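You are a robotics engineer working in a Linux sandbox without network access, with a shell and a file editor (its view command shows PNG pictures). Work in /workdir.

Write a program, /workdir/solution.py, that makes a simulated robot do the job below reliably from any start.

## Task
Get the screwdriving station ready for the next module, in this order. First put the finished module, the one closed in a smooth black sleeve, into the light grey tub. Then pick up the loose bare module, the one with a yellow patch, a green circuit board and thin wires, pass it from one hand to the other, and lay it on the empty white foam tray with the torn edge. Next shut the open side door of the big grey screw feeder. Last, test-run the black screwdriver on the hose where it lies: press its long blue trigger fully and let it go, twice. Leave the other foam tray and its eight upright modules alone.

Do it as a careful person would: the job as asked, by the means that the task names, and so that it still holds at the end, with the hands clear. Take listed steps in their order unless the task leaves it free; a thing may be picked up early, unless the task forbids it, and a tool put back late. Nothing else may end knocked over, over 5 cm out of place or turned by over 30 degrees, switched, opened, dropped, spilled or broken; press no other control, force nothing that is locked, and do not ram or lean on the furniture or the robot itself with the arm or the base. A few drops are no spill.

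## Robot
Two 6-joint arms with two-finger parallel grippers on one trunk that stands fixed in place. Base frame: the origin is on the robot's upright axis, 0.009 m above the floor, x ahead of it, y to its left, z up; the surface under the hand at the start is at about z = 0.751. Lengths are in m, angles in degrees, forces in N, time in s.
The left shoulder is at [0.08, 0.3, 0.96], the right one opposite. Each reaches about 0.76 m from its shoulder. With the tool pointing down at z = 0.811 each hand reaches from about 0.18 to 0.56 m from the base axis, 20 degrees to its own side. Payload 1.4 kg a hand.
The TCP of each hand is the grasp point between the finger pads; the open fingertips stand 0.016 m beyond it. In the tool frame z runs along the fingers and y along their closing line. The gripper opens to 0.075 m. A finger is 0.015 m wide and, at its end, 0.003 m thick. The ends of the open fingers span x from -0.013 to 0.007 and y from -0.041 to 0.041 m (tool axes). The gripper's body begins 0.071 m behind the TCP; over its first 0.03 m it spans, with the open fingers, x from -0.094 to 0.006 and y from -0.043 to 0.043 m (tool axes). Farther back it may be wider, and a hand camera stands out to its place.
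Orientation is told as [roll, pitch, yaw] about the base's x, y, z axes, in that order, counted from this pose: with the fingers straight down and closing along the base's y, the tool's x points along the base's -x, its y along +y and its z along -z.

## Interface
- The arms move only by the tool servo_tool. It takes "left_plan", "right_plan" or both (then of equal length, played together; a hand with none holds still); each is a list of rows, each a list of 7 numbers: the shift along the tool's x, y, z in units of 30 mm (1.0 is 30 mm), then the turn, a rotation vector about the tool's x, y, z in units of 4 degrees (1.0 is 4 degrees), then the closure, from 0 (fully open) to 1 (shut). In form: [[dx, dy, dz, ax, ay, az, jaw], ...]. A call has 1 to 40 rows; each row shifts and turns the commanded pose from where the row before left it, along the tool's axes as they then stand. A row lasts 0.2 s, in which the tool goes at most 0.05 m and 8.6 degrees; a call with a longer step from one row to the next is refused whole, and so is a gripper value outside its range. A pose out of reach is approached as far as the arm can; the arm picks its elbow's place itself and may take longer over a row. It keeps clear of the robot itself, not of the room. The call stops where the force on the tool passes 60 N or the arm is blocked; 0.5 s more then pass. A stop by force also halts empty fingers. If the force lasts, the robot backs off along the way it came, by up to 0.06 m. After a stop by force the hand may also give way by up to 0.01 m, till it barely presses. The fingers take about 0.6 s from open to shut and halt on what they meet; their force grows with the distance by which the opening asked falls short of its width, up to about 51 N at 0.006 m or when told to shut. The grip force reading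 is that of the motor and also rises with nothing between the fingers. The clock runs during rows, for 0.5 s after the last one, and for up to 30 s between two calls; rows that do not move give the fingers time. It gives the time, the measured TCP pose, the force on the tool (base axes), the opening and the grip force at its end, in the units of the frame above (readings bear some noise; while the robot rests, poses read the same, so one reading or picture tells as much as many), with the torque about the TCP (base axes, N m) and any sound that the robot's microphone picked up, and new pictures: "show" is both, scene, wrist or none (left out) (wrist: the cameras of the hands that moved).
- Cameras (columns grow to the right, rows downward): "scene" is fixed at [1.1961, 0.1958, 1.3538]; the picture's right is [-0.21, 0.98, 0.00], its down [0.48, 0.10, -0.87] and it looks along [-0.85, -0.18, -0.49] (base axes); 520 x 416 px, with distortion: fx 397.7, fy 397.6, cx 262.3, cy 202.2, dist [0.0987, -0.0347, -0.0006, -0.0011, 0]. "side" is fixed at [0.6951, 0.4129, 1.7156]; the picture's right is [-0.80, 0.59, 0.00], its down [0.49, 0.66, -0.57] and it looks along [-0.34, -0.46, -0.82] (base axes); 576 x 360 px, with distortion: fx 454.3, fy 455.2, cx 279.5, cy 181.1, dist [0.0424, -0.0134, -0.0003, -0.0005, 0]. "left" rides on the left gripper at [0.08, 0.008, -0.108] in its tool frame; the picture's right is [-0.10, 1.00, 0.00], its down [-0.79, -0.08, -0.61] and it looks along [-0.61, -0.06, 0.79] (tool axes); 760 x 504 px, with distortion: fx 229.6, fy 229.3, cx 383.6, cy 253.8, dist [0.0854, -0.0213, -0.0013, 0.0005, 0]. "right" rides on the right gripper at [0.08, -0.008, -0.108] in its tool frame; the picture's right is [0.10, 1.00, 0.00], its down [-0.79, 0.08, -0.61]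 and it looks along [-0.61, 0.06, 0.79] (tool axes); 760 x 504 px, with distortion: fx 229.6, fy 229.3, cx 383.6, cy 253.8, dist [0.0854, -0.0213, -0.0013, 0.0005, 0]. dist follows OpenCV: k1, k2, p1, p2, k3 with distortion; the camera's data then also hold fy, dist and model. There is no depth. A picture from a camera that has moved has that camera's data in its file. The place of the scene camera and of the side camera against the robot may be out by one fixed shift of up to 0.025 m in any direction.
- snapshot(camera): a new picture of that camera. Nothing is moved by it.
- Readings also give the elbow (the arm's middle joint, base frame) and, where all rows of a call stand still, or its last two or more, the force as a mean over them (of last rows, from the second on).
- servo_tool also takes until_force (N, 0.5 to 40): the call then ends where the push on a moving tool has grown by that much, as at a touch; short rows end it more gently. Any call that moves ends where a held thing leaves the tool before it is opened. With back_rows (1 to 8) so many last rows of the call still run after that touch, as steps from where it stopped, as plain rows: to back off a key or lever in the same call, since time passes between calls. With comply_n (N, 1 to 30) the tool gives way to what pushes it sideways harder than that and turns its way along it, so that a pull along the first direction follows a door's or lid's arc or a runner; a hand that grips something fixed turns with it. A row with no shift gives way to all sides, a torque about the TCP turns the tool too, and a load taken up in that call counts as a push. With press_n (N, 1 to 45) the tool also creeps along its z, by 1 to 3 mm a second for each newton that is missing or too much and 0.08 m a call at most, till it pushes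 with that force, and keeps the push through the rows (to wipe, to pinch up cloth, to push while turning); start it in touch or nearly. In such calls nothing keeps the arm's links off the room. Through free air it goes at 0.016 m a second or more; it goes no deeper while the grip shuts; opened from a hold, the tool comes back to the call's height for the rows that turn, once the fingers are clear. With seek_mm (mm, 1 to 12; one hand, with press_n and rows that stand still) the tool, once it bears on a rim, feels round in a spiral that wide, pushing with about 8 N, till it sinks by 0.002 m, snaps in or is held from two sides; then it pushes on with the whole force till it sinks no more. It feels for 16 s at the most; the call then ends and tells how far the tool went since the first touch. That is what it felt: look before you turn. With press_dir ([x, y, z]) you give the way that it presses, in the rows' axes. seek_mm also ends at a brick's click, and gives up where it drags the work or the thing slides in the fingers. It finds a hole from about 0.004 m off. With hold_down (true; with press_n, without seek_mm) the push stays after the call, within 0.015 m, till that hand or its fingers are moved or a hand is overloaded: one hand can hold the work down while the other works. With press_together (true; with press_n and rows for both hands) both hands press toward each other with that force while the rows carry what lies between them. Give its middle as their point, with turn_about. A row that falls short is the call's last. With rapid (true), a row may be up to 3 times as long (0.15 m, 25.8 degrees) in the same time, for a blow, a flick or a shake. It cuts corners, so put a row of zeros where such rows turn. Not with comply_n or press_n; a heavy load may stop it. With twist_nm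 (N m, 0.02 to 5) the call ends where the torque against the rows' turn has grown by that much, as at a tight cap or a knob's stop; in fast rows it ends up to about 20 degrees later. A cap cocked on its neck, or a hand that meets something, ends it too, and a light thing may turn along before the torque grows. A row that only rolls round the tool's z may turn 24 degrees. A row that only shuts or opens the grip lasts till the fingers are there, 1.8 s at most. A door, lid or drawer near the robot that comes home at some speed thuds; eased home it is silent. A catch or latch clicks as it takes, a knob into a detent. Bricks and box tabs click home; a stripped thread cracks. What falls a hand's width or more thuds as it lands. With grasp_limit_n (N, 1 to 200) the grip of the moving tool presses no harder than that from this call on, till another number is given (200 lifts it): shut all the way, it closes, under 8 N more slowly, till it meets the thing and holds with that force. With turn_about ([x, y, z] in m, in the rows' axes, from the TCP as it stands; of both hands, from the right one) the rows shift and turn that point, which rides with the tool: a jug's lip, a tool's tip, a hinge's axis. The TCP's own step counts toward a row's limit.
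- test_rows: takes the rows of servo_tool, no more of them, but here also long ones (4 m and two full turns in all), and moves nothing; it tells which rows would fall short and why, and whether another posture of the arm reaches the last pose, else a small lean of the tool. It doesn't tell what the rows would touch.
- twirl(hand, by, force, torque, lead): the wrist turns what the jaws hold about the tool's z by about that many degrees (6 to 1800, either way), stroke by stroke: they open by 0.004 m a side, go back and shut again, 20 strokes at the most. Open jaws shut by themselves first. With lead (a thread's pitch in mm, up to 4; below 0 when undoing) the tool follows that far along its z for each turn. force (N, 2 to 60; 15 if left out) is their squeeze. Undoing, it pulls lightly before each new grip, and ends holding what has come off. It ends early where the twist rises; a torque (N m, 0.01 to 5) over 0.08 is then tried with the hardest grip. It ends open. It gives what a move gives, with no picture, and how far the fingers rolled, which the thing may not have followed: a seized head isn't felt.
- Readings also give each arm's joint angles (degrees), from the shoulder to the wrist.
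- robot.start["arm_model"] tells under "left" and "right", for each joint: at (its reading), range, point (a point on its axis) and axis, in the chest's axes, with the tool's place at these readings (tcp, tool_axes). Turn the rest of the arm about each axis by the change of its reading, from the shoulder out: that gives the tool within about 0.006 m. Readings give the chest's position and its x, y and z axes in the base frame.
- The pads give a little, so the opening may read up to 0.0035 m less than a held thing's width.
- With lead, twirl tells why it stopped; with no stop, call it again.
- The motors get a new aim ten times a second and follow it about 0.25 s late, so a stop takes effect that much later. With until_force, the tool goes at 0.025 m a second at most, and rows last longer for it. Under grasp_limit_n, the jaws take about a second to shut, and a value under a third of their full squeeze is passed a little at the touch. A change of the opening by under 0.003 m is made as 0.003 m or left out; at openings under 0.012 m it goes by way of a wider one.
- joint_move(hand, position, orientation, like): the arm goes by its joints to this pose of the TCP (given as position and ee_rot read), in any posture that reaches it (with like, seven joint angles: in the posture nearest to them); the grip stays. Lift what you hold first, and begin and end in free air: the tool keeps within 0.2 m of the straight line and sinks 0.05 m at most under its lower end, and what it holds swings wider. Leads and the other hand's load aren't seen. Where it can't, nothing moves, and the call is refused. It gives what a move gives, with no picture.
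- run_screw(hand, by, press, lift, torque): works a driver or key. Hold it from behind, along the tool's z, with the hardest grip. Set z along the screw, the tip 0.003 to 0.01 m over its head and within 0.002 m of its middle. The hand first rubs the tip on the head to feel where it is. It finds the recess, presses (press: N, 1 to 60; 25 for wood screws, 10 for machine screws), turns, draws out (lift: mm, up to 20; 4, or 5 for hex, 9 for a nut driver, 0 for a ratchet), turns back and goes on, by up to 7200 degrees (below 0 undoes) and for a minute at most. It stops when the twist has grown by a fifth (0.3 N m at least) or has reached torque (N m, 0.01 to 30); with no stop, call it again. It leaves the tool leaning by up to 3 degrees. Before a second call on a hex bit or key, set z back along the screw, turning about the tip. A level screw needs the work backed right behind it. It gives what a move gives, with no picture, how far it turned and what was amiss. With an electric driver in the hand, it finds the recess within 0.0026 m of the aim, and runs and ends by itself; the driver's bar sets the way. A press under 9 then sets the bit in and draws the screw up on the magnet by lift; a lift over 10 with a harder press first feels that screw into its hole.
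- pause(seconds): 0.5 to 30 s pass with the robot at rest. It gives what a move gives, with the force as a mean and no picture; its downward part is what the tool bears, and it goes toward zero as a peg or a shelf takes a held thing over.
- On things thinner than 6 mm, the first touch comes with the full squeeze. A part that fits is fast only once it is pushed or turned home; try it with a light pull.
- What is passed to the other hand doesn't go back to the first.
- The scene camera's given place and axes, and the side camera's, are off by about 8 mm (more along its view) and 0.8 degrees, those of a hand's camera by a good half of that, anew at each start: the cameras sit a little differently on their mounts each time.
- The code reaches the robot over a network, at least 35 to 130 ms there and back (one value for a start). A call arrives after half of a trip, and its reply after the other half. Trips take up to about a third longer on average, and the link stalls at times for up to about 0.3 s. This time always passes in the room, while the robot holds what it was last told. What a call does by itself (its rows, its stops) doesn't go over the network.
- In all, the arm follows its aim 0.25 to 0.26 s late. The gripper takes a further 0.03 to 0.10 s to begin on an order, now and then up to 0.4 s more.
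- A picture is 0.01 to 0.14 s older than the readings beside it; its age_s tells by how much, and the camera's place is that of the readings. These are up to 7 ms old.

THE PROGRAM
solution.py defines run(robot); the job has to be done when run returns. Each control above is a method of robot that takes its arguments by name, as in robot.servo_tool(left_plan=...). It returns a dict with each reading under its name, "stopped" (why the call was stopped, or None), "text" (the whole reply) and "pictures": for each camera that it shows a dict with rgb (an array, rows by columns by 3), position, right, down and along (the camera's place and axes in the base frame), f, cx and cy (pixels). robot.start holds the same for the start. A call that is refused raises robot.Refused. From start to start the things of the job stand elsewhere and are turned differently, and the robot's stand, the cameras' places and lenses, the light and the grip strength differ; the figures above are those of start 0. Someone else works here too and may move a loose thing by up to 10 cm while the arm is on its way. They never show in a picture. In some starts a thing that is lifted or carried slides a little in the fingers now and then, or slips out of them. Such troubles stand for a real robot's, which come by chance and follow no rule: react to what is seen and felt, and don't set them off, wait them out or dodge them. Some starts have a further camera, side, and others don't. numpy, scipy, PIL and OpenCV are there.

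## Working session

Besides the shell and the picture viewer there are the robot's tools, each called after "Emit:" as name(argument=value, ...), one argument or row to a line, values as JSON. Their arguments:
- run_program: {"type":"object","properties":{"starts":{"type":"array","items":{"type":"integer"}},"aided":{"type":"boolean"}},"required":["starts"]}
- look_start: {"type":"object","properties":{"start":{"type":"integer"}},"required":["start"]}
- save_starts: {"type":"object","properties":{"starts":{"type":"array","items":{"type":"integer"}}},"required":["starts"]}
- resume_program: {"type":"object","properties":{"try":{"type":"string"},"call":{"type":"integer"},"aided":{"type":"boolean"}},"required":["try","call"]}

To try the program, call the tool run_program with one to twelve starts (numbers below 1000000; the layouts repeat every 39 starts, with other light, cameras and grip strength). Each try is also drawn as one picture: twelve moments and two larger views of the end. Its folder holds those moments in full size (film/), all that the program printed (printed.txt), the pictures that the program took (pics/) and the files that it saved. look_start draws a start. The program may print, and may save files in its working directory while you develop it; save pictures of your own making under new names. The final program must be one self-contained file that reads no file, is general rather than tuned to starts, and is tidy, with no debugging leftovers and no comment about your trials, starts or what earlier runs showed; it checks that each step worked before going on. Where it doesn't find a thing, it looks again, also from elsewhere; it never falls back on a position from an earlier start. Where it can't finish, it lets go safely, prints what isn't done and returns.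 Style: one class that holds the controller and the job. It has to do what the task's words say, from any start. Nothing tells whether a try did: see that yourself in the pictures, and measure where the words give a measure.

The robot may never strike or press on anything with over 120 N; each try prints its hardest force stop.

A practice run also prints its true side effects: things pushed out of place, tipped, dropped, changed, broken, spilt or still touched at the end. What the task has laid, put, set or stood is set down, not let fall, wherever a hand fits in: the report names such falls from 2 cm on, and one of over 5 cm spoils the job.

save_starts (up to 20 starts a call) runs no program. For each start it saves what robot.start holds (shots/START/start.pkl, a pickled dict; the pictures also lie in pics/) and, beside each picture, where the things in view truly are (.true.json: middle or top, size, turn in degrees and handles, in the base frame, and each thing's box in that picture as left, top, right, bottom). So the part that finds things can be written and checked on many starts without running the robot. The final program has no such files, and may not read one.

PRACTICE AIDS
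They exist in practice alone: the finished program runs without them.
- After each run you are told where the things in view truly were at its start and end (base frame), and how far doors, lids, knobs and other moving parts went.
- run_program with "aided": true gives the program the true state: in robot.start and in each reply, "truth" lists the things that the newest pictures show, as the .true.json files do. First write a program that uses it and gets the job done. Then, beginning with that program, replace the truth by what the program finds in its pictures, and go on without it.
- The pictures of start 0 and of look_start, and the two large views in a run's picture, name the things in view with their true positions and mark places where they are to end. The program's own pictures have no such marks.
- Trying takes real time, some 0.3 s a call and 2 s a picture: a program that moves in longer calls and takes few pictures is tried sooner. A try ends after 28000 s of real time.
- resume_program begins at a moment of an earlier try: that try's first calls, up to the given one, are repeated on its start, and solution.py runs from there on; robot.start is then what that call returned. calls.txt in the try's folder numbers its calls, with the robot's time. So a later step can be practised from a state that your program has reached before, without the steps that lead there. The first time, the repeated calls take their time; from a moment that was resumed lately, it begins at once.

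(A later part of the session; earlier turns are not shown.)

```bash
cd /workdir && ls && ls dev && cat dev/mk.sh && cat dev/p1_head.py
```

```text
__pycache__
c1.py
dev
m1.py
m2.py
pics
runs
shots
solution.py
start0
tab.py
v
004_start0.pkl
004_start10.pkl
004_start20.pkl
004_start8.pkl
an1.py
an2.py
base.py
e1.py
e2.py
e3.py
fake.py
harness.py
lg.py
mk.sh
p1_head.py
p2_arm.py
p3_cal.py
slam0.py
sol.py
tips.py
x1.py
#!/bin/bash
# mk.sh experiment.py : builds ../solution.py with harness ; mk.sh : builds final
cd /workdir/dev
cat p?_*.py > sol.py
if [ -n "$1" ]; then cat sol.py harness.py $1 > ../solution.py; else cp sol.py ../solution.py; fi
python3 -m py_compile ../solution.py
"""Gets the screwdriving station ready for the next module.

The arms first calibrate themselves: the hand cameras' pictures are matched on the mottled bench
mat, which gives the joints' true offsets, the cameras' mounts and the bench's height. Things are
then found by fitting simple shapes to the pictures, and every move is checked against them.
Lengths are in m and angles in radians unless a name or comment says degrees.
"""
from itertools import product
from types import SimpleNamespace

import cv2
import numpy as np
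from scipy.spatial.transform import Rotation

SIDE = {"left": 1, "right": -1}
OTHER = {"left": "right", "right": "left"}
FINGERS_DOWN = np.diag([-1.0, 1.0, -1.0])
UP = np.array([0.0, 0.0, 1.0])
FULL_OPENING = 0.075
JOINT_FRICTION = np.radians([0.15, 0.55, 0.42, 0.24, 0.27, 0.25])

# The bench is mapped on a grid of this pitch.
PITCH = 0.002
GRID = np.dstack(np.meshgrid(np.arange(0.04, 0.94, PITCH), np.arange(-0.56, 0.78, PITCH)))

# One finger's outline near its tip as its own camera sees it (tool frame, y from the pad).
FINGER_OUTLINE = np.array([[6.5, 12.3, -5.5], [6.5, 7, 5.5], [6.5, 2.8, 15.3], [6.5, 0, 15.3],
                           [-3, 0, 15.5], [-24, 0, -4]]) / 1000
FINGERTIP = np.array([0.0065, 0.0015, 0.016])


def turn(axis, angle):
    """Rotation matrices about a coordinate axis (0, 1, 2); the angle may be an array."""
    angle = np.asarray(angle, float)
    i, j = (axis + 1) % 3, (axis + 2) % 3
    matrix = np.zeros(angle.shape + (3, 3))
    matrix[..., axis, axis] = 1
    matrix[..., i, i] = matrix[..., j, j] = np.cos(angle)
    matrix[..., j, i] = np.sin(angle)
    matrix[..., i, j] = -np.sin(angle)
    return matrix


def frame(position=(0, 0, 0), axes=np.eye(3)):
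    """4 x 4 poses from positions and rotation matrices."""
    position = np.asarray(position, float)
    pose = np.zeros(np.broadcast_shapes(position.shape[:-1], axes.shape[:-2]) + (4, 4))
    pose[..., :3, :3], pose[..., :3, 3], pose[..., 3, 3] = axes, position, 1
    return pose


def from_vector(vector):
    return frame(vector[..., :3], Rotation.from_rotvec(vector[..., 3:]).as_matrix())


def to_vector(pose):
    angles = Rotation.from_matrix(pose[..., :3, :3]).as_rotvec()
    return np.concatenate([pose[..., :3, 3], angles], -1)


def inverse(pose):
    return np.linalg.inv(pose)


def moved(pose, points):
    """Points given in the frame of a pose (or of several), in its parent frame."""
    return np.asarray(points) @ np.swapaxes(pose[..., :3, :3], -1, -2) + pose[..., None, :3, 3]


def norm(vectors):
    return np.linalg.norm(vectors, axis=-1)


def bearing(vector):
    return np.arctan2(vector[..., 1], vector[..., 0])


def aim(heading, tilt, roll=0.0):
    """Tool axes with the fingers tilted from straight down toward a heading."""
    return turn(2, heading) @ turn(1, -np.asarray(tilt)) @ turn(2, roll) @ FINGERS_DOWN


def combinations(*ranges):
    """All combinations of the ranges' values, one array for each range."""
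    return [values.ravel() for values in np.meshgrid(*ranges, indexing="ij")]


def masked_blur(image, mask, sigma):
    blurred = cv2.GaussianBlur(image * mask, (0, 0), sigma)
    return blurred / (cv2.GaussianBlur(mask, (0, 0), sigma) + 1e-4)


def peak(score):
    """A score picture's highest value and its place to a part of a pixel; None at the rim."""
    _, best, _, (u, v) = cv2.minMaxLoc(score)
    if not (0 < u < score.shape[1] - 1 and 0 < v < score.shape[0] - 1):
        return best, None
    before = np.array([score[v, u - 1], score[v - 1, u]])
    after = np.array([score[v, u + 1], score[v + 1, u]])
    return best, (u, v) + 0.5 * (before - after) / (before + after - 2 * best - 1e-9)


def project(view, points):
    """Pixels of base-frame points in a view; far outside the picture if they are out of sight."""
    local = (np.asarray(points) - view.pose[:3, 3]) @ view.pose[:3, :3]
    depth = np.maximum(local[..., 2], 1e-3)
    x, y = local[..., 0] / depth, local[..., 1] / depth
    k1, k2, p1, p2, k3 = view.dist
    r2 = np.minimum(x * x + y * y, 4.2)
    gain, near = 1 + r2 * (k1 + r2 * (k2 + r2 * k3)), r2 < 4.2
    u = x * gain + near * (2 * p1 * x * y + p2 * (r2 + 2 * x * x))
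    v = y * gain + near * (2 * p2 * x * y + p1 * (r2 + 2 * y * y))
    return np.clip(np.stack([u, v], -1) * view.focal + view.centre, -2e4, 2e4)


def rays(view, pixels):
    """Unit rays through pixels, in the camera's frame."""
    flat = (np.asarray(pixels, float).reshape(-1, 1, 2) - view.centre) / view.focal
    flat = cv2.undistortPointsIter(flat, np.eye(3), view.dist, None, None, (3, 30, 1e-7))[:, 0]
    ray = np.c_[flat, np.ones(len(flat))]
    return ray / norm(ray)[:, None]


def unproject(view, pixels, height):
    """Where the rays through pixels meet a level plane."""
    ray = rays(view, pixels) @ view.pose[:3, :3].T
    reach = (height - view.pose[2, 3]) / np.minimum(ray[:, 2:], -1e-3)
    return view.pose[:3, 3] + ray * reach


def sample(image, pixels):
    """Values of a picture at an array of pixels with two leading dimensions; 0 outside it."""
    return cv2.remap(image, pixels.astype(np.float32), None, cv2.INTER_LINEAR)
```

```bash
cd /workdir/dev && cat p2_arm.py
```

```text
class Station:
    """The controller of both arms and the job."""

    def __init__(self, robot):
        self.robot = robot
        self.reading = robot.start
        self.random = np.random.default_rng(0)
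        self.arms = {hand: self.read_arm_model(hand) for hand in SIDE}
        self.bench = 0.76
        self.views = []
        self.matches = {}
        self.things = {}
        self.solids = {"trunk": [(frame((0.03, 0, 0.84)), np.array([0.125, 0.42, 0.04])),
                                 (frame((0, 0, 1.2)), np.array([0.04, 0.04, 0.5]))]}
        self.sounds = []
        self.done = []

    # ---------------------------------------------------------------- kinematics

    def read_arm_model(self, hand):
        """One arm's link lengths and joint ranges, with room for its calibration and state."""
        model = self.robot.start["arm_model"][hand]
        base, shoulder, _, elbow, wrist, swivel, _ = np.array(model["point"])
        angles, axis = np.radians(model["at"]), np.array(model["axis"][5])
        centre = swivel - axis * ((swivel - wrist) @ axis)
        forearm = wrist - elbow
        low, high = np.radians(np.delete(model["range"], 2, 0)).T
        crook = angles[1] + angles[3] - np.arctan2(norm(forearm[:2]), forearm[2])
        low[2] = crook
        margin = np.radians([2, 2, 9, 2, 12, 2])
        picture = self.robot.start["pictures"][hand]
        axes = np.array([picture[key] for key in ("right", "down", "along")]).T
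        camera = frame(picture["position"], Rotation.from_matrix(axes).as_matrix())
        return SimpleNamespace(
            base=self.robot.start["chest position"] + np.r_[base[:2], shoulder[2]],
            links=(norm((shoulder - base)[:2]), norm(elbow - shoulder), norm(forearm),
                   norm(centre - wrist)),
            crook=crook, grip=np.array(model["tool_axes"]) @ (model["tcp"] - centre),
            low=low + margin, high=high - margin, mount=inverse(self.read_pose(hand)) @ camera,
            errors=np.zeros(18), rest_error=np.eye(4), fingertips=None,
            sent=self.read_pose(hand), in_step=False, opening=FULL_OPENING, load=None)

    def read_pose(self, hand):
        axes = Rotation.from_euler("xyz", self.reading[f"{hand}_ee_rot"], degrees=True)
        return frame(self.reading[f"{hand}_position"], axes.as_matrix() @ FINGERS_DOWN)

    def read_joints(self, hand):
        return np.radians(np.delete(self.reading[f"{hand}_joint angles"], 2))

    def links(self, hand, joints):
        """Poses of upper arm, forearm, wrist and tool at these joint angles."""
        arm, side = self.arms[hand], SIDE[hand]
        q = np.moveaxis(joints, -1, 0)
        root = frame(arm.base, turn(2, -side * q[0]))
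        upper = root @ frame((arm.links[0], 0, 0), turn(1, q[1]))
        fore = upper @ frame(UP * arm.links[1], turn(1, q[2] - arm.crook))
        wrist = fore @ frame(UP * arm.links[2], turn(1, q[3] + arm.crook))
        swivel = turn(0, side * (np.pi / 2 - q[4])) @ turn(2, -side * q[5])
        return upper, fore, wrist, wrist @ frame(UP * arm.links[3], swivel) @ frame(arm.grip)

    def joint_error(self, hand, joints, errors=None):
        """True minus read joint angles: fixed offsets and the sag under the arm's weight."""
        errors = self.arms[hand].errors if errors is None else errors
        q = np.moveaxis(joints, -1, 0)
        pitch = q[1] + q[2] + q[3]
        wrist = np.sin(pitch) * np.sin(q[4])
        elbow = 0.7 * np.sin(q[1] + q[2] - self.arms[hand].crook) + 0.3 * wrist
        shoulder = 0.55 * np.sin(q[1]) + 0.45 * elbow
        loads = [0 * pitch, shoulder, elbow, wrist, -np.cos(pitch) * np.cos(q[4]), 0 * pitch]
        return errors[:6] + errors[6:12] * np.stack(loads, -1)

    def joints(self, hand):
        """The true joint angles now."""
        joints = self.read_joints(hand)
        return joints + self.joint_error(hand, joints)

    def tool(self, hand, joints=None):
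        """The true pose of the tool, now or at the given true joint angles."""
        joints = self.joints(hand) if joints is None else joints
        return self.links(hand, joints)[3] @ self.arms[hand].rest_error

    def solve(self, hand, poses):
        """True joint angles for true tool poses, and which of the poses are in reach."""
        arm, side = self.arms[hand], SIDE[hand]
        offset, upper, fore, last = arm.links
        wrist = poses @ inverse(arm.rest_error) @ frame(-arm.grip)
        place = wrist[..., :3, 3] - arm.base
        axes = turn(2, -bearing(place)) @ wrist[..., :3, :3]
        pitch = np.arctan2(axes[..., 0, 2], axes[..., 2, 2]) % (2 * np.pi)
        swivel = -np.arcsin(np.clip(axes[..., 1, 2], -1, 1))
        roll = np.arctan2(axes[..., 1, 0], axes[..., 1, 1])
        out = norm(place[..., :2]) - offset - last * np.sin(pitch)
        up = place[..., 2] - last * np.cos(pitch)
        cosine = (out ** 2 + up ** 2 - upper ** 2 - fore ** 2) / (2 * upper * fore)
        bend = np.arccos(np.clip(cosine, -1, 1))
        lift = np.arctan2(out, up) - np.arctan2(fore * np.sin(bend), upper + fore * np.cos(bend))
        joints = np.stack([-side * bearing(place), lift, bend + arm.crook,
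                           pitch - lift - bend - arm.crook, np.pi / 2 - side * swivel,
                           -side * roll], -1)
        read = joints - self.joint_error(hand, joints)
        inside = (np.minimum(joints, read) > arm.low) & (np.maximum(joints, read) < arm.high)
        return joints, inside.all(-1)

    # ---------------------------------------------------------------- clearance

    def balls(self, hand, joints, opening):
        """The arm as balls: centres, radii and parts (0 fingertip, 1 hand, 2 wrist, 3 arm)."""
        tip = [(2, 1.5, 11.5, 4.5), (-3, 1.5, 11, 4.5), (1, 4, 1, 6), (-12, 4, 0, 6),
               (-1, 7, -12, 8), (-22, 7, -13, 8)]
        root = [(-4, 12, -29, 12), (-34, 12, -29, 12)]
        root += [(x, 14, -53, 16) for x in (-7, -32, -57, -81)]
        body = [(x, y, -73, 17) for x in (-8, -44, -82) for y in (-30, 0, 30)]
        body += [(-44, 0, z, 32) for z in (-110, -145, -180)]
        body += [(-85, 0, -95, 16), (15, 0, -113, 8), (45, 0, -113, 8),
                 (85, 8 * SIDE[hand], -114, 16)]
        fingers = [(x, side * (y + 500 * opening), z, r) for x, y, z, r in tip + root
                   for side in (-1, 1)]
        groups = [[(0, 0, z, 48) for z in (0, 66, 132, 198, 264)],
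                  [(-45 + z / 7, 0, z, 42) for z in (20, 70, 120, 170, 215)],
                  [(0, 0, 0, 43), (-52, 0, 74, 38), (-80, 0, 74, 39), (-72, 0, 40, 37)],
                  fingers + body]
        groups = [np.array(group) / 1000 for group in groups]
        centres = np.concatenate([moved(link, group[:, :3]) for link, group
                                  in zip(self.links(hand, joints), groups)], -2)
        counts = [10, 4, 2 * len(tip), 2 * len(root) + len(body)]
        return centres, np.vstack(groups)[:, 3], np.repeat([3, 2, 0, 1], counts)

    def clearance(self, hand, joints, opening=None, touch=(), other=None):
        """The least gap between the arm and all else, for each row of joint angles.

        The fingertips may meet the solids named in touch. The other arm is taken as it stands,
        or as other gives it (joints and opening), or is left out if other is False.
        """
        opening = self.width(hand) if opening is None else opening
        centres, radii, parts = self.balls(hand, np.atleast_2d(joints), opening)
        gaps = {"bench": centres[..., 2] - self.bench}
        for name, boxes in self.solids.items():
            outside = [abs((centres - pose[:3, 3]) @ pose[:3, :3]) - half for pose, half in boxes]
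            gaps[name] = np.min([norm(np.maximum(by, 0)) + np.minimum(by.max(-1), 0)
                                 for by in outside], 0)
        gaps["trunk"][:, parts == 3] = 1
        gaps["self"] = norm(centres[:, :, None] - centres[:, None, :8]).min(-1) - 0.045
        gaps["self"][:, (parts > 1) | (radii > 0.03)] = 1
        if other is not False:
            state = other or (self.joints(OTHER[hand]), self.width(OTHER[hand]))
            theirs, their_radii, _ = self.balls(OTHER[hand], *state)
            square = (centres ** 2).sum(-1)[..., None] + (theirs ** 2).sum(-1)
            apart = np.sqrt(np.maximum(square - 2 * centres @ theirs.T, 0))
            gaps["hand"] = (apart - their_radii).min(-1)
        for name in set(touch) & set(gaps):
            gaps[name][:, parts == 0] = 1
        return (np.min(list(gaps.values()), 0) - radii).min(-1)

    # ---------------------------------------------------------------- motion

    def width(self, hand):
        return max(self.reading[f"{hand}_width"], 0.0)

    def play(self, hand, joints, **options):
        """Sends the arm through true joint angles, one a row. Tells whether all rows ran."""
        arm = self.arms[hand]
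        aims = np.array(joints) - self.joint_error(hand, np.array(joints))
        poses = self.links(hand, np.clip(aims, arm.low - 0.02, arm.high + 0.02))[3]
        for first in range(0, len(poses), 40):
            part = poses[first:first + 40]
            steps = to_vector(inverse(np.concatenate([arm.sent[None], part[:-1]])) @ part)
            closure = np.full(len(part), 1 - arm.opening / FULL_OPENING)
            rows = np.c_[steps[:, :3] / 0.03, np.degrees(steps[:, 3:]) / 4, closure]
            self.reading = self.robot.servo_tool(**{f"{hand}_plan": rows.tolist()}, **options)
            self.sounds += [line for line in self.reading["text"].splitlines() if "sound" in line]
            arm.sent = part[-1]
            if self.reading["stopped"] or "out of reach" in self.reading["text"]:
                arm.sent, arm.in_step = self.read_pose(hand), False
                return False
        return True

    def get_in_step(self, hand):
        """Rows are relative to the commanded pose, so after a stop that is set anew."""
        arm, pose = self.arms[hand], self.read_pose(hand)
        if arm.in_step:
            return
        try:
            self.reading = self.robot.joint_move(
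                hand=hand, position=list(self.reading[f"{hand}_position"]),
                orientation=list(self.reading[f"{hand}_ee_rot"]),
                like=list(self.reading[f"{hand}_joint angles"]))
        except self.robot.Refused:
            return
        arm.sent, arm.in_step = pose, True

    def pace(self, hand, corners, speed):
        """Rows along a path of joint angles that start and end gently."""
        path = np.vstack([np.linspace(a, b, 12)[1:] for a, b in zip(corners, corners[1:])])
        path = np.vstack([corners[0], path])
        poses = self.tool(hand, path)
        steps = to_vector(inverse(poses[:-1]) @ poses[1:])
        swing = min(0.12, 0.9 * speed)
        cost = np.max([norm(steps[:, :3]) / (0.2 * speed), norm(steps[:, 3:]) / swing,
                       abs(np.diff(path, axis=0)).max(1) / 0.16], 0)
        clock = np.r_[0, np.cumsum(cost + 1e-6)]
        count = int(np.ceil(clock[-1] + 2))
        shares = np.minimum(np.minimum(np.arange(count) + 1, count - np.arange(count)), 3)
        times = np.cumsum(shares) / shares.sum() * clock[-1]
        return np.stack([np.interp(times, clock, column) for column in path.T], -1)

    def follow(self, hand, corners, speed=0.2, **options):
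        """Goes from here along a path of joint angles, leading the joints by their friction."""
        rows = self.pace(hand, [self.joints(hand), *corners], speed)
        motion = np.diff(np.vstack([self.joints(hand), rows]), axis=0)
        heading = motion / (abs(motion).max(1, keepdims=True) + 1e-9)
        return self.play(hand, rows + JOINT_FRICTION * np.tanh(8 * heading), **options)

    def settle(self, hand, goal, tolerance=0.0015):
        """Creeps onto a pose that the soft joints have stopped short of."""
        joints, _ = self.solve(hand, goal)
        lead = np.zeros(6)
        for _ in range(5):
            if norm(self.tool(hand)[:3, 3] - goal[:3, 3]) < tolerance:
                break
            lack = joints - self.joints(hand)
            least = 0.8 * JOINT_FRICTION * np.tanh(lack / 0.001)
            lead = np.where(lead * lack > 0, lead + 0.7 * lack, least).clip(-0.03, 0.03)
            if not self.play(hand, [joints + lead] * 2):
                return False
        return True

    def line(self, hand, start, goal):
        """Joint angles along the straight line between two poses, or None if out of reach."""
        change = to_vector(inverse(start) @ goal)
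        count = int(max(norm(change[:3]) / 0.012, norm(change[3:]) / 0.08)) + 2
        poses = start @ from_vector(np.linspace(0, 1, count)[1:, None] * change)
        joints, reached = self.solve(hand, poses)
        smooth = len(joints) < 2 or abs(np.diff(joints, axis=0)).max() < 0.4
        return joints if reached[-1] and reached[1:].all() and smooth else None

    def route(self, hand, goal):
        """A clear path of joint angles from here to the goal's, or None."""
        start = self.joints(hand)
        ends = np.minimum(self.clearance(hand, [start, goal]) - 0.003, 0.025)

        def is_clear(corners):
            path = np.vstack([np.linspace(a, b, int(abs(b - a).max() / 0.035) + 2)
                              for a, b in zip([start, *corners], corners)])
            need = np.minimum(ends[0] + 0.04 * abs(path - start).max(1),
                              ends[1] + 0.04 * abs(path - goal).max(1)).clip(None, 0.025)
            return all((self.clearance(hand, path[rows]) >= need[rows]).all()
                       for rows in (slice(2, None, 5), slice(None)) if len(path[rows]))

        for corners in (self.line(hand, self.tool(hand), self.tool(hand, goal)), [goal]):
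            if corners is not None and is_clear(list(corners)):
                return list(corners)
        arm = self.arms[hand]
        for spread in np.repeat([0.1, 0.2, 0.35, 0.5], 60):
            shares = np.sort(self.random.random((self.random.integers(1, 3), 1)), 0)
            vias = start + shares * (goal - start) + self.random.normal(0, spread, (len(shares), 6))
            vias[:, 1] -= spread
            corners = [*np.clip(vias, arm.low + 0.1, arm.high - 0.1), goal]
            if is_clear(corners):
                return corners
        return None

    def go(self, hand, goal, speed=0.2):
        """Takes the tool to a pose by a clear path. Tells whether it got there."""
        joints, reached = self.solve(hand, goal)
        if self.clearance(hand, self.joints(hand))[0] > 0.015:
            self.get_in_step(hand)
        path = self.route(hand, joints) if reached else None
        return path is not None and self.follow(hand, path, speed)

    def slide(self, hand, goal, speed=0.06, **options):
        """Takes the tool straight to a pose that was checked beforehand."""
        path = self.line(hand, self.tool(hand), goal)
        if path is None:
            path = [self.solve(hand, goal)[0]]
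        return self.follow(hand, path, speed, **options)

    def hold_still(self, hand, rows, **options):
        row = [0] * 6 + [1 - self.arms[hand].opening / FULL_OPENING]
        self.reading = self.robot.servo_tool(**{f"{hand}_plan": [row] * rows}, **options)
        self.sounds += [line for line in self.reading["text"].splitlines() if "sound" in line]

    def set_fingers(self, hand, opening, force=20):
        self.arms[hand].opening = float(np.clip(opening, 0, FULL_OPENING))
        self.hold_still(hand, 3, grasp_limit_n=force)

    def home(self, hand):
        return frame((0.29, 0.3 * SIDE[hand], self.bench + 0.21), aim(0, 0))
```

```bash
cd /workdir/dev && cat p3_cal.py && cat harness.py && cat x1.py && cat fake.py
```

```text
    # ---------------------------------------------------------------- pictures and calibration

    def take_view(self, hand):
        """A picture of the hand's camera, with masks of what isn't robot and of the bare mat."""
        picture = self.robot.snapshot(camera=hand)["pictures"][hand]
        view = SimpleNamespace(
            hand=hand, rgb=np.asarray(picture["rgb"])[..., :3], joints=self.read_joints(hand),
            width=self.width(hand), focal=np.array([picture["f"], picture.get("fy", picture["f"])]),
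            centre=np.array([picture["cx"], picture["cy"]]),
            dist=np.array(picture.get("dist", np.zeros(5)), float), support=0)
        view.pose = self.camera_poses(hand, view.joints, self.arms[hand].errors)
        height, width = view.rgb.shape[:2]
        coarse = np.dstack(np.meshgrid(np.arange(1.5, width, 4), np.arange(1.5, height, 4)))
        directions = rays(view, coarse) @ view.pose[:3, :3].T
        free = np.ones(len(directions), bool)
        for which in SIDE:
            centres, radii, _ = self.balls(which, self.joints(which), self.width(which))
            offsets, radii = centres - view.pose[:3, 3], radii + 0.006
            ahead = norm(offsets) > radii + 0.01
            limit = np.sqrt(norm(offsets[ahead]) ** 2 - radii[ahead] ** 2)
            free &= (directions @ offsets[ahead].T < limit).all(1)
        free = free.reshape(coarse.shape[:2]).astype(np.uint8)
        view.free = cv2.resize(cv2.morphologyEx(free, cv2.MORPH_OPEN, np.ones((3, 3))),
                               (width, height), interpolation=cv2.INTER_NEAREST)
        red, green, blue = cv2.split(cv2.GaussianBlur(view.rgb.astype(np.float32), (0, 0), 1.5))
        view.mat = view.free & (green > 1.17 * red) & (green > 0.97 * blue) & (green > 22)
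        self.views.append(view)
        return view

    def camera_poses(self, hand, joints, errors):
        tool = self.links(hand, joints + self.joint_error(hand, joints, errors))[3]
        return tool @ self.arms[hand].mount @ from_vector(errors[12:])

    def from_above(self, view, image, height=0.0):
        """A view's picture, or one derived from it, laid on the grid at a height over the bench."""
        level = np.full(GRID.shape[:2], self.bench + height)
        return sample(image, project(view, np.dstack([GRID, level])))

    def map_texture(self, view):
        """Lays the mat's mottling, as one view shows it, on the grid."""
        shade = cv2.GaussianBlur(view.rgb @ np.float32([0, 1, 0.3]), (0, 0), 0.8)
        inner = cv2.erode(view.mat, np.ones((7, 7))).astype(np.float32)
        shade, inner = cv2.split(self.from_above(view, np.dstack([np.log(shade + 5), inner])))
        steep = norm(GRID - view.pose[:2, 3]) < 2.6 * (view.pose[2, 3] - self.bench)
        view.covered = (inner > 0.99) & steep
        mask = view.covered.astype(np.float32)
        grain = masked_blur(shade, mask, 1) - masked_blur(shade, mask, 4)
        view.texture = mask * grain / np.sqrt(masked_blur(grain ** 2, mask, 4) + 0.008 ** 2)
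        view.mapped_from = inverse(view.pose) @ frame(UP * self.bench)

    @staticmethod
    def match_textures(first, second, reach):
        """Rays of two views that meet on the same spot of the mat, or None."""
        half = 14
        rim = half + reach
        shared = cv2.blur((first.covered & second.covered).astype(np.float32), (2 * half,) * 2)
        stride = int(np.clip(np.sqrt((shared > 0.75).sum() / 90), 7, 20))
        pairs = []
        for v, u in np.argwhere(shared[rim:-rim:stride, rim:-rim:stride] > 0.75) * stride + rim:
            patch = first.texture[v - half:v + half + 1, u - half:u + half + 1]
            window = second.texture[v - rim:v + rim + 1, u - rim:u + rim + 1]
            best, place = peak(cv2.matchTemplate(window, patch, cv2.TM_CCORR_NORMED))
            if best > 0.38 and place is not None:
                pairs.append([(u, v), (u, v) + place - reach])
        if len(pairs) < 9:
            return None
        pairs = np.array(pairs)
        _, agreed = cv2.findHomography(pairs[:, 0], pairs[:, 1], cv2.RANSAC, 1.0)
        if agreed is None or agreed.sum() < max(9, 0.3 * len(pairs)):
            return None
        spots = np.pad(GRID[0, 0] + PITCH * pairs[agreed[:, 0] > 0], ((0, 0), (0, 0), (0, 1)))
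        return moved(first.mapped_from, spots[:, 0]), moved(second.mapped_from, spots[:, 1])

    def link_view(self, index, reach, count):
        """Matches a view with those of each hand that overlap it most."""
        view = self.views[index]
        overlap = [(view.covered[::4, ::4] & other.covered[::4, ::4]).sum() for other in self.views]
        for hand in SIDE:
            others = [k for k in np.argsort(overlap)[::-1]
                      if k != index and self.views[k].hand == hand]
            for other in others[:count]:
                if (other, index) not in self.matches:
                    match = self.match_textures(view, self.views[other], reach)
                    if match:
                        self.matches[index, other] = match

    def find_fingertips(self, hand):
        """Where the open fingertips lie in the hand's pictures: the edges that all share."""
        views = [view for view in self.views if view.hand == hand]
        edges = []
        for view in views:
            shade = np.log(cv2.GaussianBlur(view.rgb.astype(np.float32), (0, 0), 0.8) + 10)
            slope = cv2.Sobel(shade, -1, 1, 0) ** 2 + cv2.Sobel(shade, -1, 0, 1) ** 2
            edges.append(np.sqrt(slope.sum(2)))
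        edges = np.sqrt(np.percentile(edges, 35, axis=0)).astype(np.float32)
        own = SimpleNamespace(**{**vars(views[0]), "pose": self.arms[hand].mount})
        outline = np.vstack([np.linspace(a, b, int(norm(b - a) / 0.0008) + 1)
                             for a, b in zip(FINGER_OUTLINE, FINGER_OUTLINE[1:])])
        shifts = np.stack(combinations(np.arange(-30, 31), np.arange(-30, 31))[::-1], -1)
        tips, pixels = [], []
        for side in (-1, 1):
            mirror, pad = np.array([1, side, 1]), np.array([0, own.width / 2, 0])
            along = sample(edges, shifts[:, None] + project(own, (outline + pad) * mirror))
            _, place = peak(along.mean(1).reshape(61, 61))
            if place is None:
                return
            tips.append((FINGERTIP + pad) * mirror)
            pixels.append(project(own, tips[-1]) + place - 30)
        self.arms[hand].fingertips = np.array(tips), rays(own, pixels)

    def arm_misfit(self, hand, views, errors):
        """How far an arm's views and fingertips lie from where its errors would put them."""
        arm = self.arms[hand]
        model = self.camera_poses(hand, np.array([view.joints for view in views]), errors)
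        poses = np.array([view.pose for view in views])
        twist = Rotation.from_matrix(poses[:, :3, :3] @ np.swapaxes(model[:, :3, :3], 1, 2))
        misfit = [np.c_[poses[:, :3, 3] - model[:, :3, 3], twist.as_rotvec()].ravel()]
        if arm.fingertips:
            tips = moved(inverse(arm.mount @ from_vector(errors[12:])), arm.fingertips[0])
            misfit.append((tips / norm(tips)[:, None] - arm.fingertips[1]).ravel())
        return np.concatenate(misfit)

    def mat_spots(self, view, view_rays):
        """Where rays meet the mat, and how that changes with the view's pose and the height."""
        ray = view_rays @ view.pose[:3, :3].T
        ray = ray * (self.bench - view.pose[2, 3]) / ray[:, 2:]
        shift = np.zeros((len(ray), 2, 3))
        shift[:, :, :2], shift[:, :, 2] = np.eye(2), -ray[:, :2] / ray[:, 2:]
        slopes = np.concatenate([shift, np.cross(ray[:, None], shift)], 2)
        return view.pose[:2, 3] + ray[:, :2], slopes, -shift[:, :, 2:]

    def adjust(self, slack, rounds):
        """Fits the views' poses, both arms' errors and the bench's height to all matches."""
        count = 6 * len(self.views)
        usual = np.r_[np.zeros(6), np.radians([0, 0.7, 0.2, 0.9, 0.4, 0]), np.zeros(6)]
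        spread = np.r_[np.radians([1.5, 1.2, 1.2, 3.5, 3, 3, 0.1, 0.6, 0.6, 0.7, 0.5, 0.1]),
                       [0.004] * 3, [0.008] * 3]
        for step in range(rounds):
            terms = [([count + 36], np.ones((1, 1)), np.array([self.bench - 0.76]), 0.02)]
            for (i, j), (first, second) in self.matches.items():
                spot_i, slope_i, lift_i = self.mat_spots(self.views[i], first)
                spot_j, slope_j, lift_j = self.mat_spots(self.views[j], second)
                miss = spot_i - spot_j
                doubt = 0.0015 * np.hypot(1, norm(miss) / max(slack * 0.6 ** step, 0.001))
                slopes = np.concatenate([slope_i, -slope_j, lift_i - lift_j], 2).reshape(-1, 13)
                columns = np.r_[6 * i:6 * i + 6, 6 * j:6 * j + 6, count + 36]
                terms.append((columns, slopes, miss.ravel(), np.repeat(doubt, 2)))
            for number, (hand, arm) in enumerate(self.arms.items()):
                own = np.arange(18) + count + 18 * number
                terms.append((own, np.eye(18), arm.errors - usual, spread))
                indices = [k for k, view in enumerate(self.views) if view.hand == hand]
                views = [self.views[k] for k in indices]
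                misfit = self.arm_misfit(hand, views, arm.errors)
                slopes = [(self.arm_misfit(hand, views, arm.errors + nudge) - misfit) / 1e-5
                          for nudge in 1e-5 * np.eye(18)]
                doubt = np.full(len(misfit), 0.002)
                doubt[:6 * len(views)] = np.tile([0.001] * 3 + [0.004] * 3, len(views))
                columns = np.r_[(6 * np.array(indices)[:, None] + np.arange(6)).ravel(), own]
                slopes = np.c_[np.eye(len(misfit), 6 * len(views)), np.transpose(slopes)]
                terms.append((columns, slopes, misfit, doubt * np.hypot(1, misfit / doubt / 4)))
            normal, pull = np.zeros((count + 37,) * 2), np.zeros(count + 37)
            for columns, slopes, misfit, doubt in terms:
                weighted = slopes.T / doubt ** 2
                normal[np.ix_(columns, columns)] += weighted @ slopes
                pull[columns] -= weighted @ misfit
            change = np.linalg.solve(normal, pull)
            for view, nudge in zip(self.views, from_vector(change[:count].reshape(-1, 6))):
                view.pose = frame(view.pose[:3, 3] + nudge[:3, 3], (nudge @ view.pose)[:3, :3])
            for arm, nudge in zip(self.arms.values(), change[count:-1].reshape(2, 18)):
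                arm.errors = arm.errors + nudge
            self.bench += change[-1]

    def calibrate(self):
        """Looks over the bench from postures close to the trunk and calibrates on what is seen."""
        postures = {  # place of the tool (x, y, z), then heading, tilt and roll in degrees
            "right": [(0.29, -0.30, 0.97, 20, 5, 20), (0.31, -0.17, 1.04, 35, 20, -35),
                      (0.30, -0.10, 0.92, 20, 5, 0), (0.34, -0.04, 1.00, 60, 10, 30),
                      (0.36, 0.05, 0.93, 35, 10, 40), (0.30, 0.10, 1.00, 75, 20, -35),
                      (0.27, 0.08, 0.90, 60, -5, 0)],
            "left": [(0.29, 0.30, 0.97, 0, 5, 20), (0.28, 0.40, 1.04, 20, 20, -10),
                     (0.36, 0.28, 0.91, -35, 15, 45), (0.34, 0.20, 1.06, -20, 25, 0),
                     (0.30, 0.14, 0.90, -10, 5, -55), (0.36, 0.08, 1.00, -55, 15, 35),
                     (0.30, 0.00, 1.02, -40, 15, -10)]}
        for hand in SIDE:
            self.get_in_step(hand)
            self.slide(hand, self.home(hand), 0.15)
        for hand, stops in postures.items():
            for stop in stops:
                self.go(hand, frame(stop[:3], aim(*np.radians(stop[3:]))))
                self.take_view(hand)
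            self.go(hand, self.home(hand))
            self.find_fingertips(hand)
        for reach in (26, 12, 4):
            self.matches = {}
            for view in self.views:
                self.map_texture(view)
            for index in range(len(self.views)):
                self.link_view(index, reach, 5)
            self.adjust(reach * PITCH / 2, 8)

    def look(self, hand):
        """Takes a picture, finds its pose on the mat and corrects the arm by it."""
        arm, view = self.arms[hand], self.take_view(hand)
        self.map_texture(view)
        self.link_view(len(self.views) - 1, 6, 3)
        self.adjust(0.004, 4)
        model = self.links(hand, view.joints + self.joint_error(hand, view.joints))[3]
        camera = arm.mount @ from_vector(arm.errors[12:])
        arm.rest_error = inverse(model) @ view.pose @ inverse(camera)
        return view


# ======== dev harness
import pickle, time, traceback
def say(*a):
    with np.printoptions(precision=4, suppress=True, linewidth=200):
        print(*a, file=open('say.txt', 'a'))
class Rec:
    def __init__(s, robot):
        s.r = robot; s.start = robot.start; s.Refused = robot.Refused; s.log = []; s.add('start', {}, robot.start)
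    def add(s, name, kw, r):
        r = dict(r)
        if r.get('pictures'):
            r['pictures'] = {k: {a: (cv2.imencode('.png', b[:, :, ::-1])[1] if a == 'rgb' else b) for a, b in p.items()} for k, p in r['pictures'].items()}
        st = [f.name for f in traceback.extract_stack()[:-2] if f.name not in ('<module>',)]
        s.log.append((name, r, kw, st[-7:]))
    def __getattr__(s, name):
        def call(**kw):
            try: r = getattr(s.r, name)(**kw)
            except s.Refused as e:
                say('REFUSED', name, e); s.add(name, kw, {'refused': str(e)}); raise
            s.add(name, kw, r); return r
        return call
def run(robot):
    rec = Rec(robot); st = Station(rec); t = time.process_time()
    try: main(st, rec)
    finally:
        say('cpu', time.process_time() - t)
        pickle.dump(rec.log, open('log.pkl', 'wb'))
        pickle.dump(dict(arms=st.arms, bench=st.bench, things=st.things, solids=st.solids, matches=st.matches, views=[{k: (np.packbits(x) if k in ('free', 'mat') else x) for k, x in vars(v).items() if not (isinstance(x, (np.ndarray, dict)) and k not in ('free', 'mat') and (isinstance(x, dict) or x.size > 1000))} for v in st.views]), open('state.pkl', 'wb'))
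def main(st, rec):
    st.calibrate()
    for h in SIDE: say(h, np.degrees(st.arms[h].errors[:12]).round(1), (st.arms[h].errors[12:15]*1000).round(1), np.degrees(st.arms[h].errors[15:]).round(1))
    tr = {t['name']: t for _, r, _, _ in rec.log for t in r.get('truth', [])}
    say('bench', st.bench, tr['pass tub']['foot_top_z'][0], len(st.matches))
    pv = np.array(tr['separator door']['pivot']); yaw = np.radians(tr['auto-feed screwdriver']['yaw'] + 146.5)
    F = frame([pv[0], pv[1], st.bench], turn(2, yaw))
    st.solids['feeder'] = [(F @ frame((.02, -.125, .16)), np.array([.185, .13, .17])), (F @ frame((-.06, .05, .215)), np.array([.07, .055, .055]))]
    t = tr['auto-feed screwdriver']; st.solids['sd'] = [(frame(t['centre'], turn(2, np.radians(t['yaw']))), np.array([.17, .06, .06]))]
    t = tr['pass tub']; st.solids['tub'] = [(frame(t['centre'], turn(2, np.radians(t['yaw']))), np.array([.07, .05, .02]))]
    for name, h, up in [('sleeved module', 'left', .07), ('pass tub', 'left', .09), ('electronics module', 'left', .06), ('torn foam tray', 'left', .1), ('separator door', 'left', 0), ('electronics module', 'right', .06), ('screwdriver trigger', 'right', .08), ('separator door', 'right', 0)]:
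        c = np.array(tr[name]['centre']); az = bearing(c - st.arms[h].base)
        if h == 'right' and name[0] == 'e': st.go('left', st.home('left'))
        hd, ti, back = combinations(az + np.radians([0, -20, 20, -40, 40]), np.radians(np.arange(0, 61, 10)), np.arange(0, .3, .02))
        P = frame(c + UP * up - back[:, None] * np.c_[np.cos(hd), np.sin(hd), 0 * hd], aim(hd, ti))
        q, ok = st.solve(h, P); ok &= st.clearance(h, q) > .03
        cost = np.where(ok, back * 5 + (ti if up else -ti) + abs(hd - az) * .3, 1e9)
        if not ok.any(): say(name, 'none'); continue
        g = P[cost.argmin()]
        r = st.go(h, g); e0 = st.tool(h)[:3, 3] - g[:3, 3]; n = len(rec.log)
        st.settle(h, g); e1 = st.tool(h)[:3, 3] - g[:3, 3]; n = len(rec.log) - n
        before = st.tool(h); st.look(h)
        say(name, h, r, (e0 * 1000).round(1), n, (e1 * 1000).round(1), 'corr', ((st.tool(h) - before)[:3, 3] * 1000).round(1), 'rest', (to_vector(st.arms[h].rest_error) * 1000).round(1), 'bench', round(st.bench, 4), sum(len(m[0]) for k, m in st.matches.items() if len(st.views) - 1 in k))
from sol import *
import pickle
np.set_printoptions(precision=4,suppress=True,linewidth=200)
class Fake:
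    """kinematic stand-in for the robot"""
    Refused=KeyError
    def __init__(s,n):
        s.start=pickle.load(open(f'/workdir/shots/{n}/start.pkl','rb'));s.r=dict(s.start);s.k=Station(s)
        s.T={h:s.k.read_pose(h) for h in SIDE};s.t=0;s.trace=[]
    def upd(s,h):
        q,ok=s.k.solve(h,s.T[h]);s.r=dict(s.r)
        s.r[h+'_position']=s.T[h][:3,3].tolist();s.r[h+'_ee_rot']=Rotation.from_matrix(s.T[h][:3,:3]@FINGERS_DOWN).as_euler('xyz',degrees=True).tolist()
        s.r[h+'_joint angles']=np.insert(np.degrees(q),2,0);s.r['clock']=s.t
    def servo_tool(s,**kw):
        for h in SIDE:
            for r in kw.get(h+'_plan',[]):
                r=np.array(r);assert norm(r[:3])*.03<=.05 and norm(r[3:6])*4<=8.6,r
                s.T[h]=s.T[h]@from_vector(np.r_[r[:3]*.03,np.radians(r[3:6]*4)]);s.t+=.2;s.upd(h);s.r[h+'_width']=.075*(1-r[6])
        s.t+=.6;return s.r
    def joint_move(s,**kw): return s.r
    def snapshot(s,camera): return s.start
```

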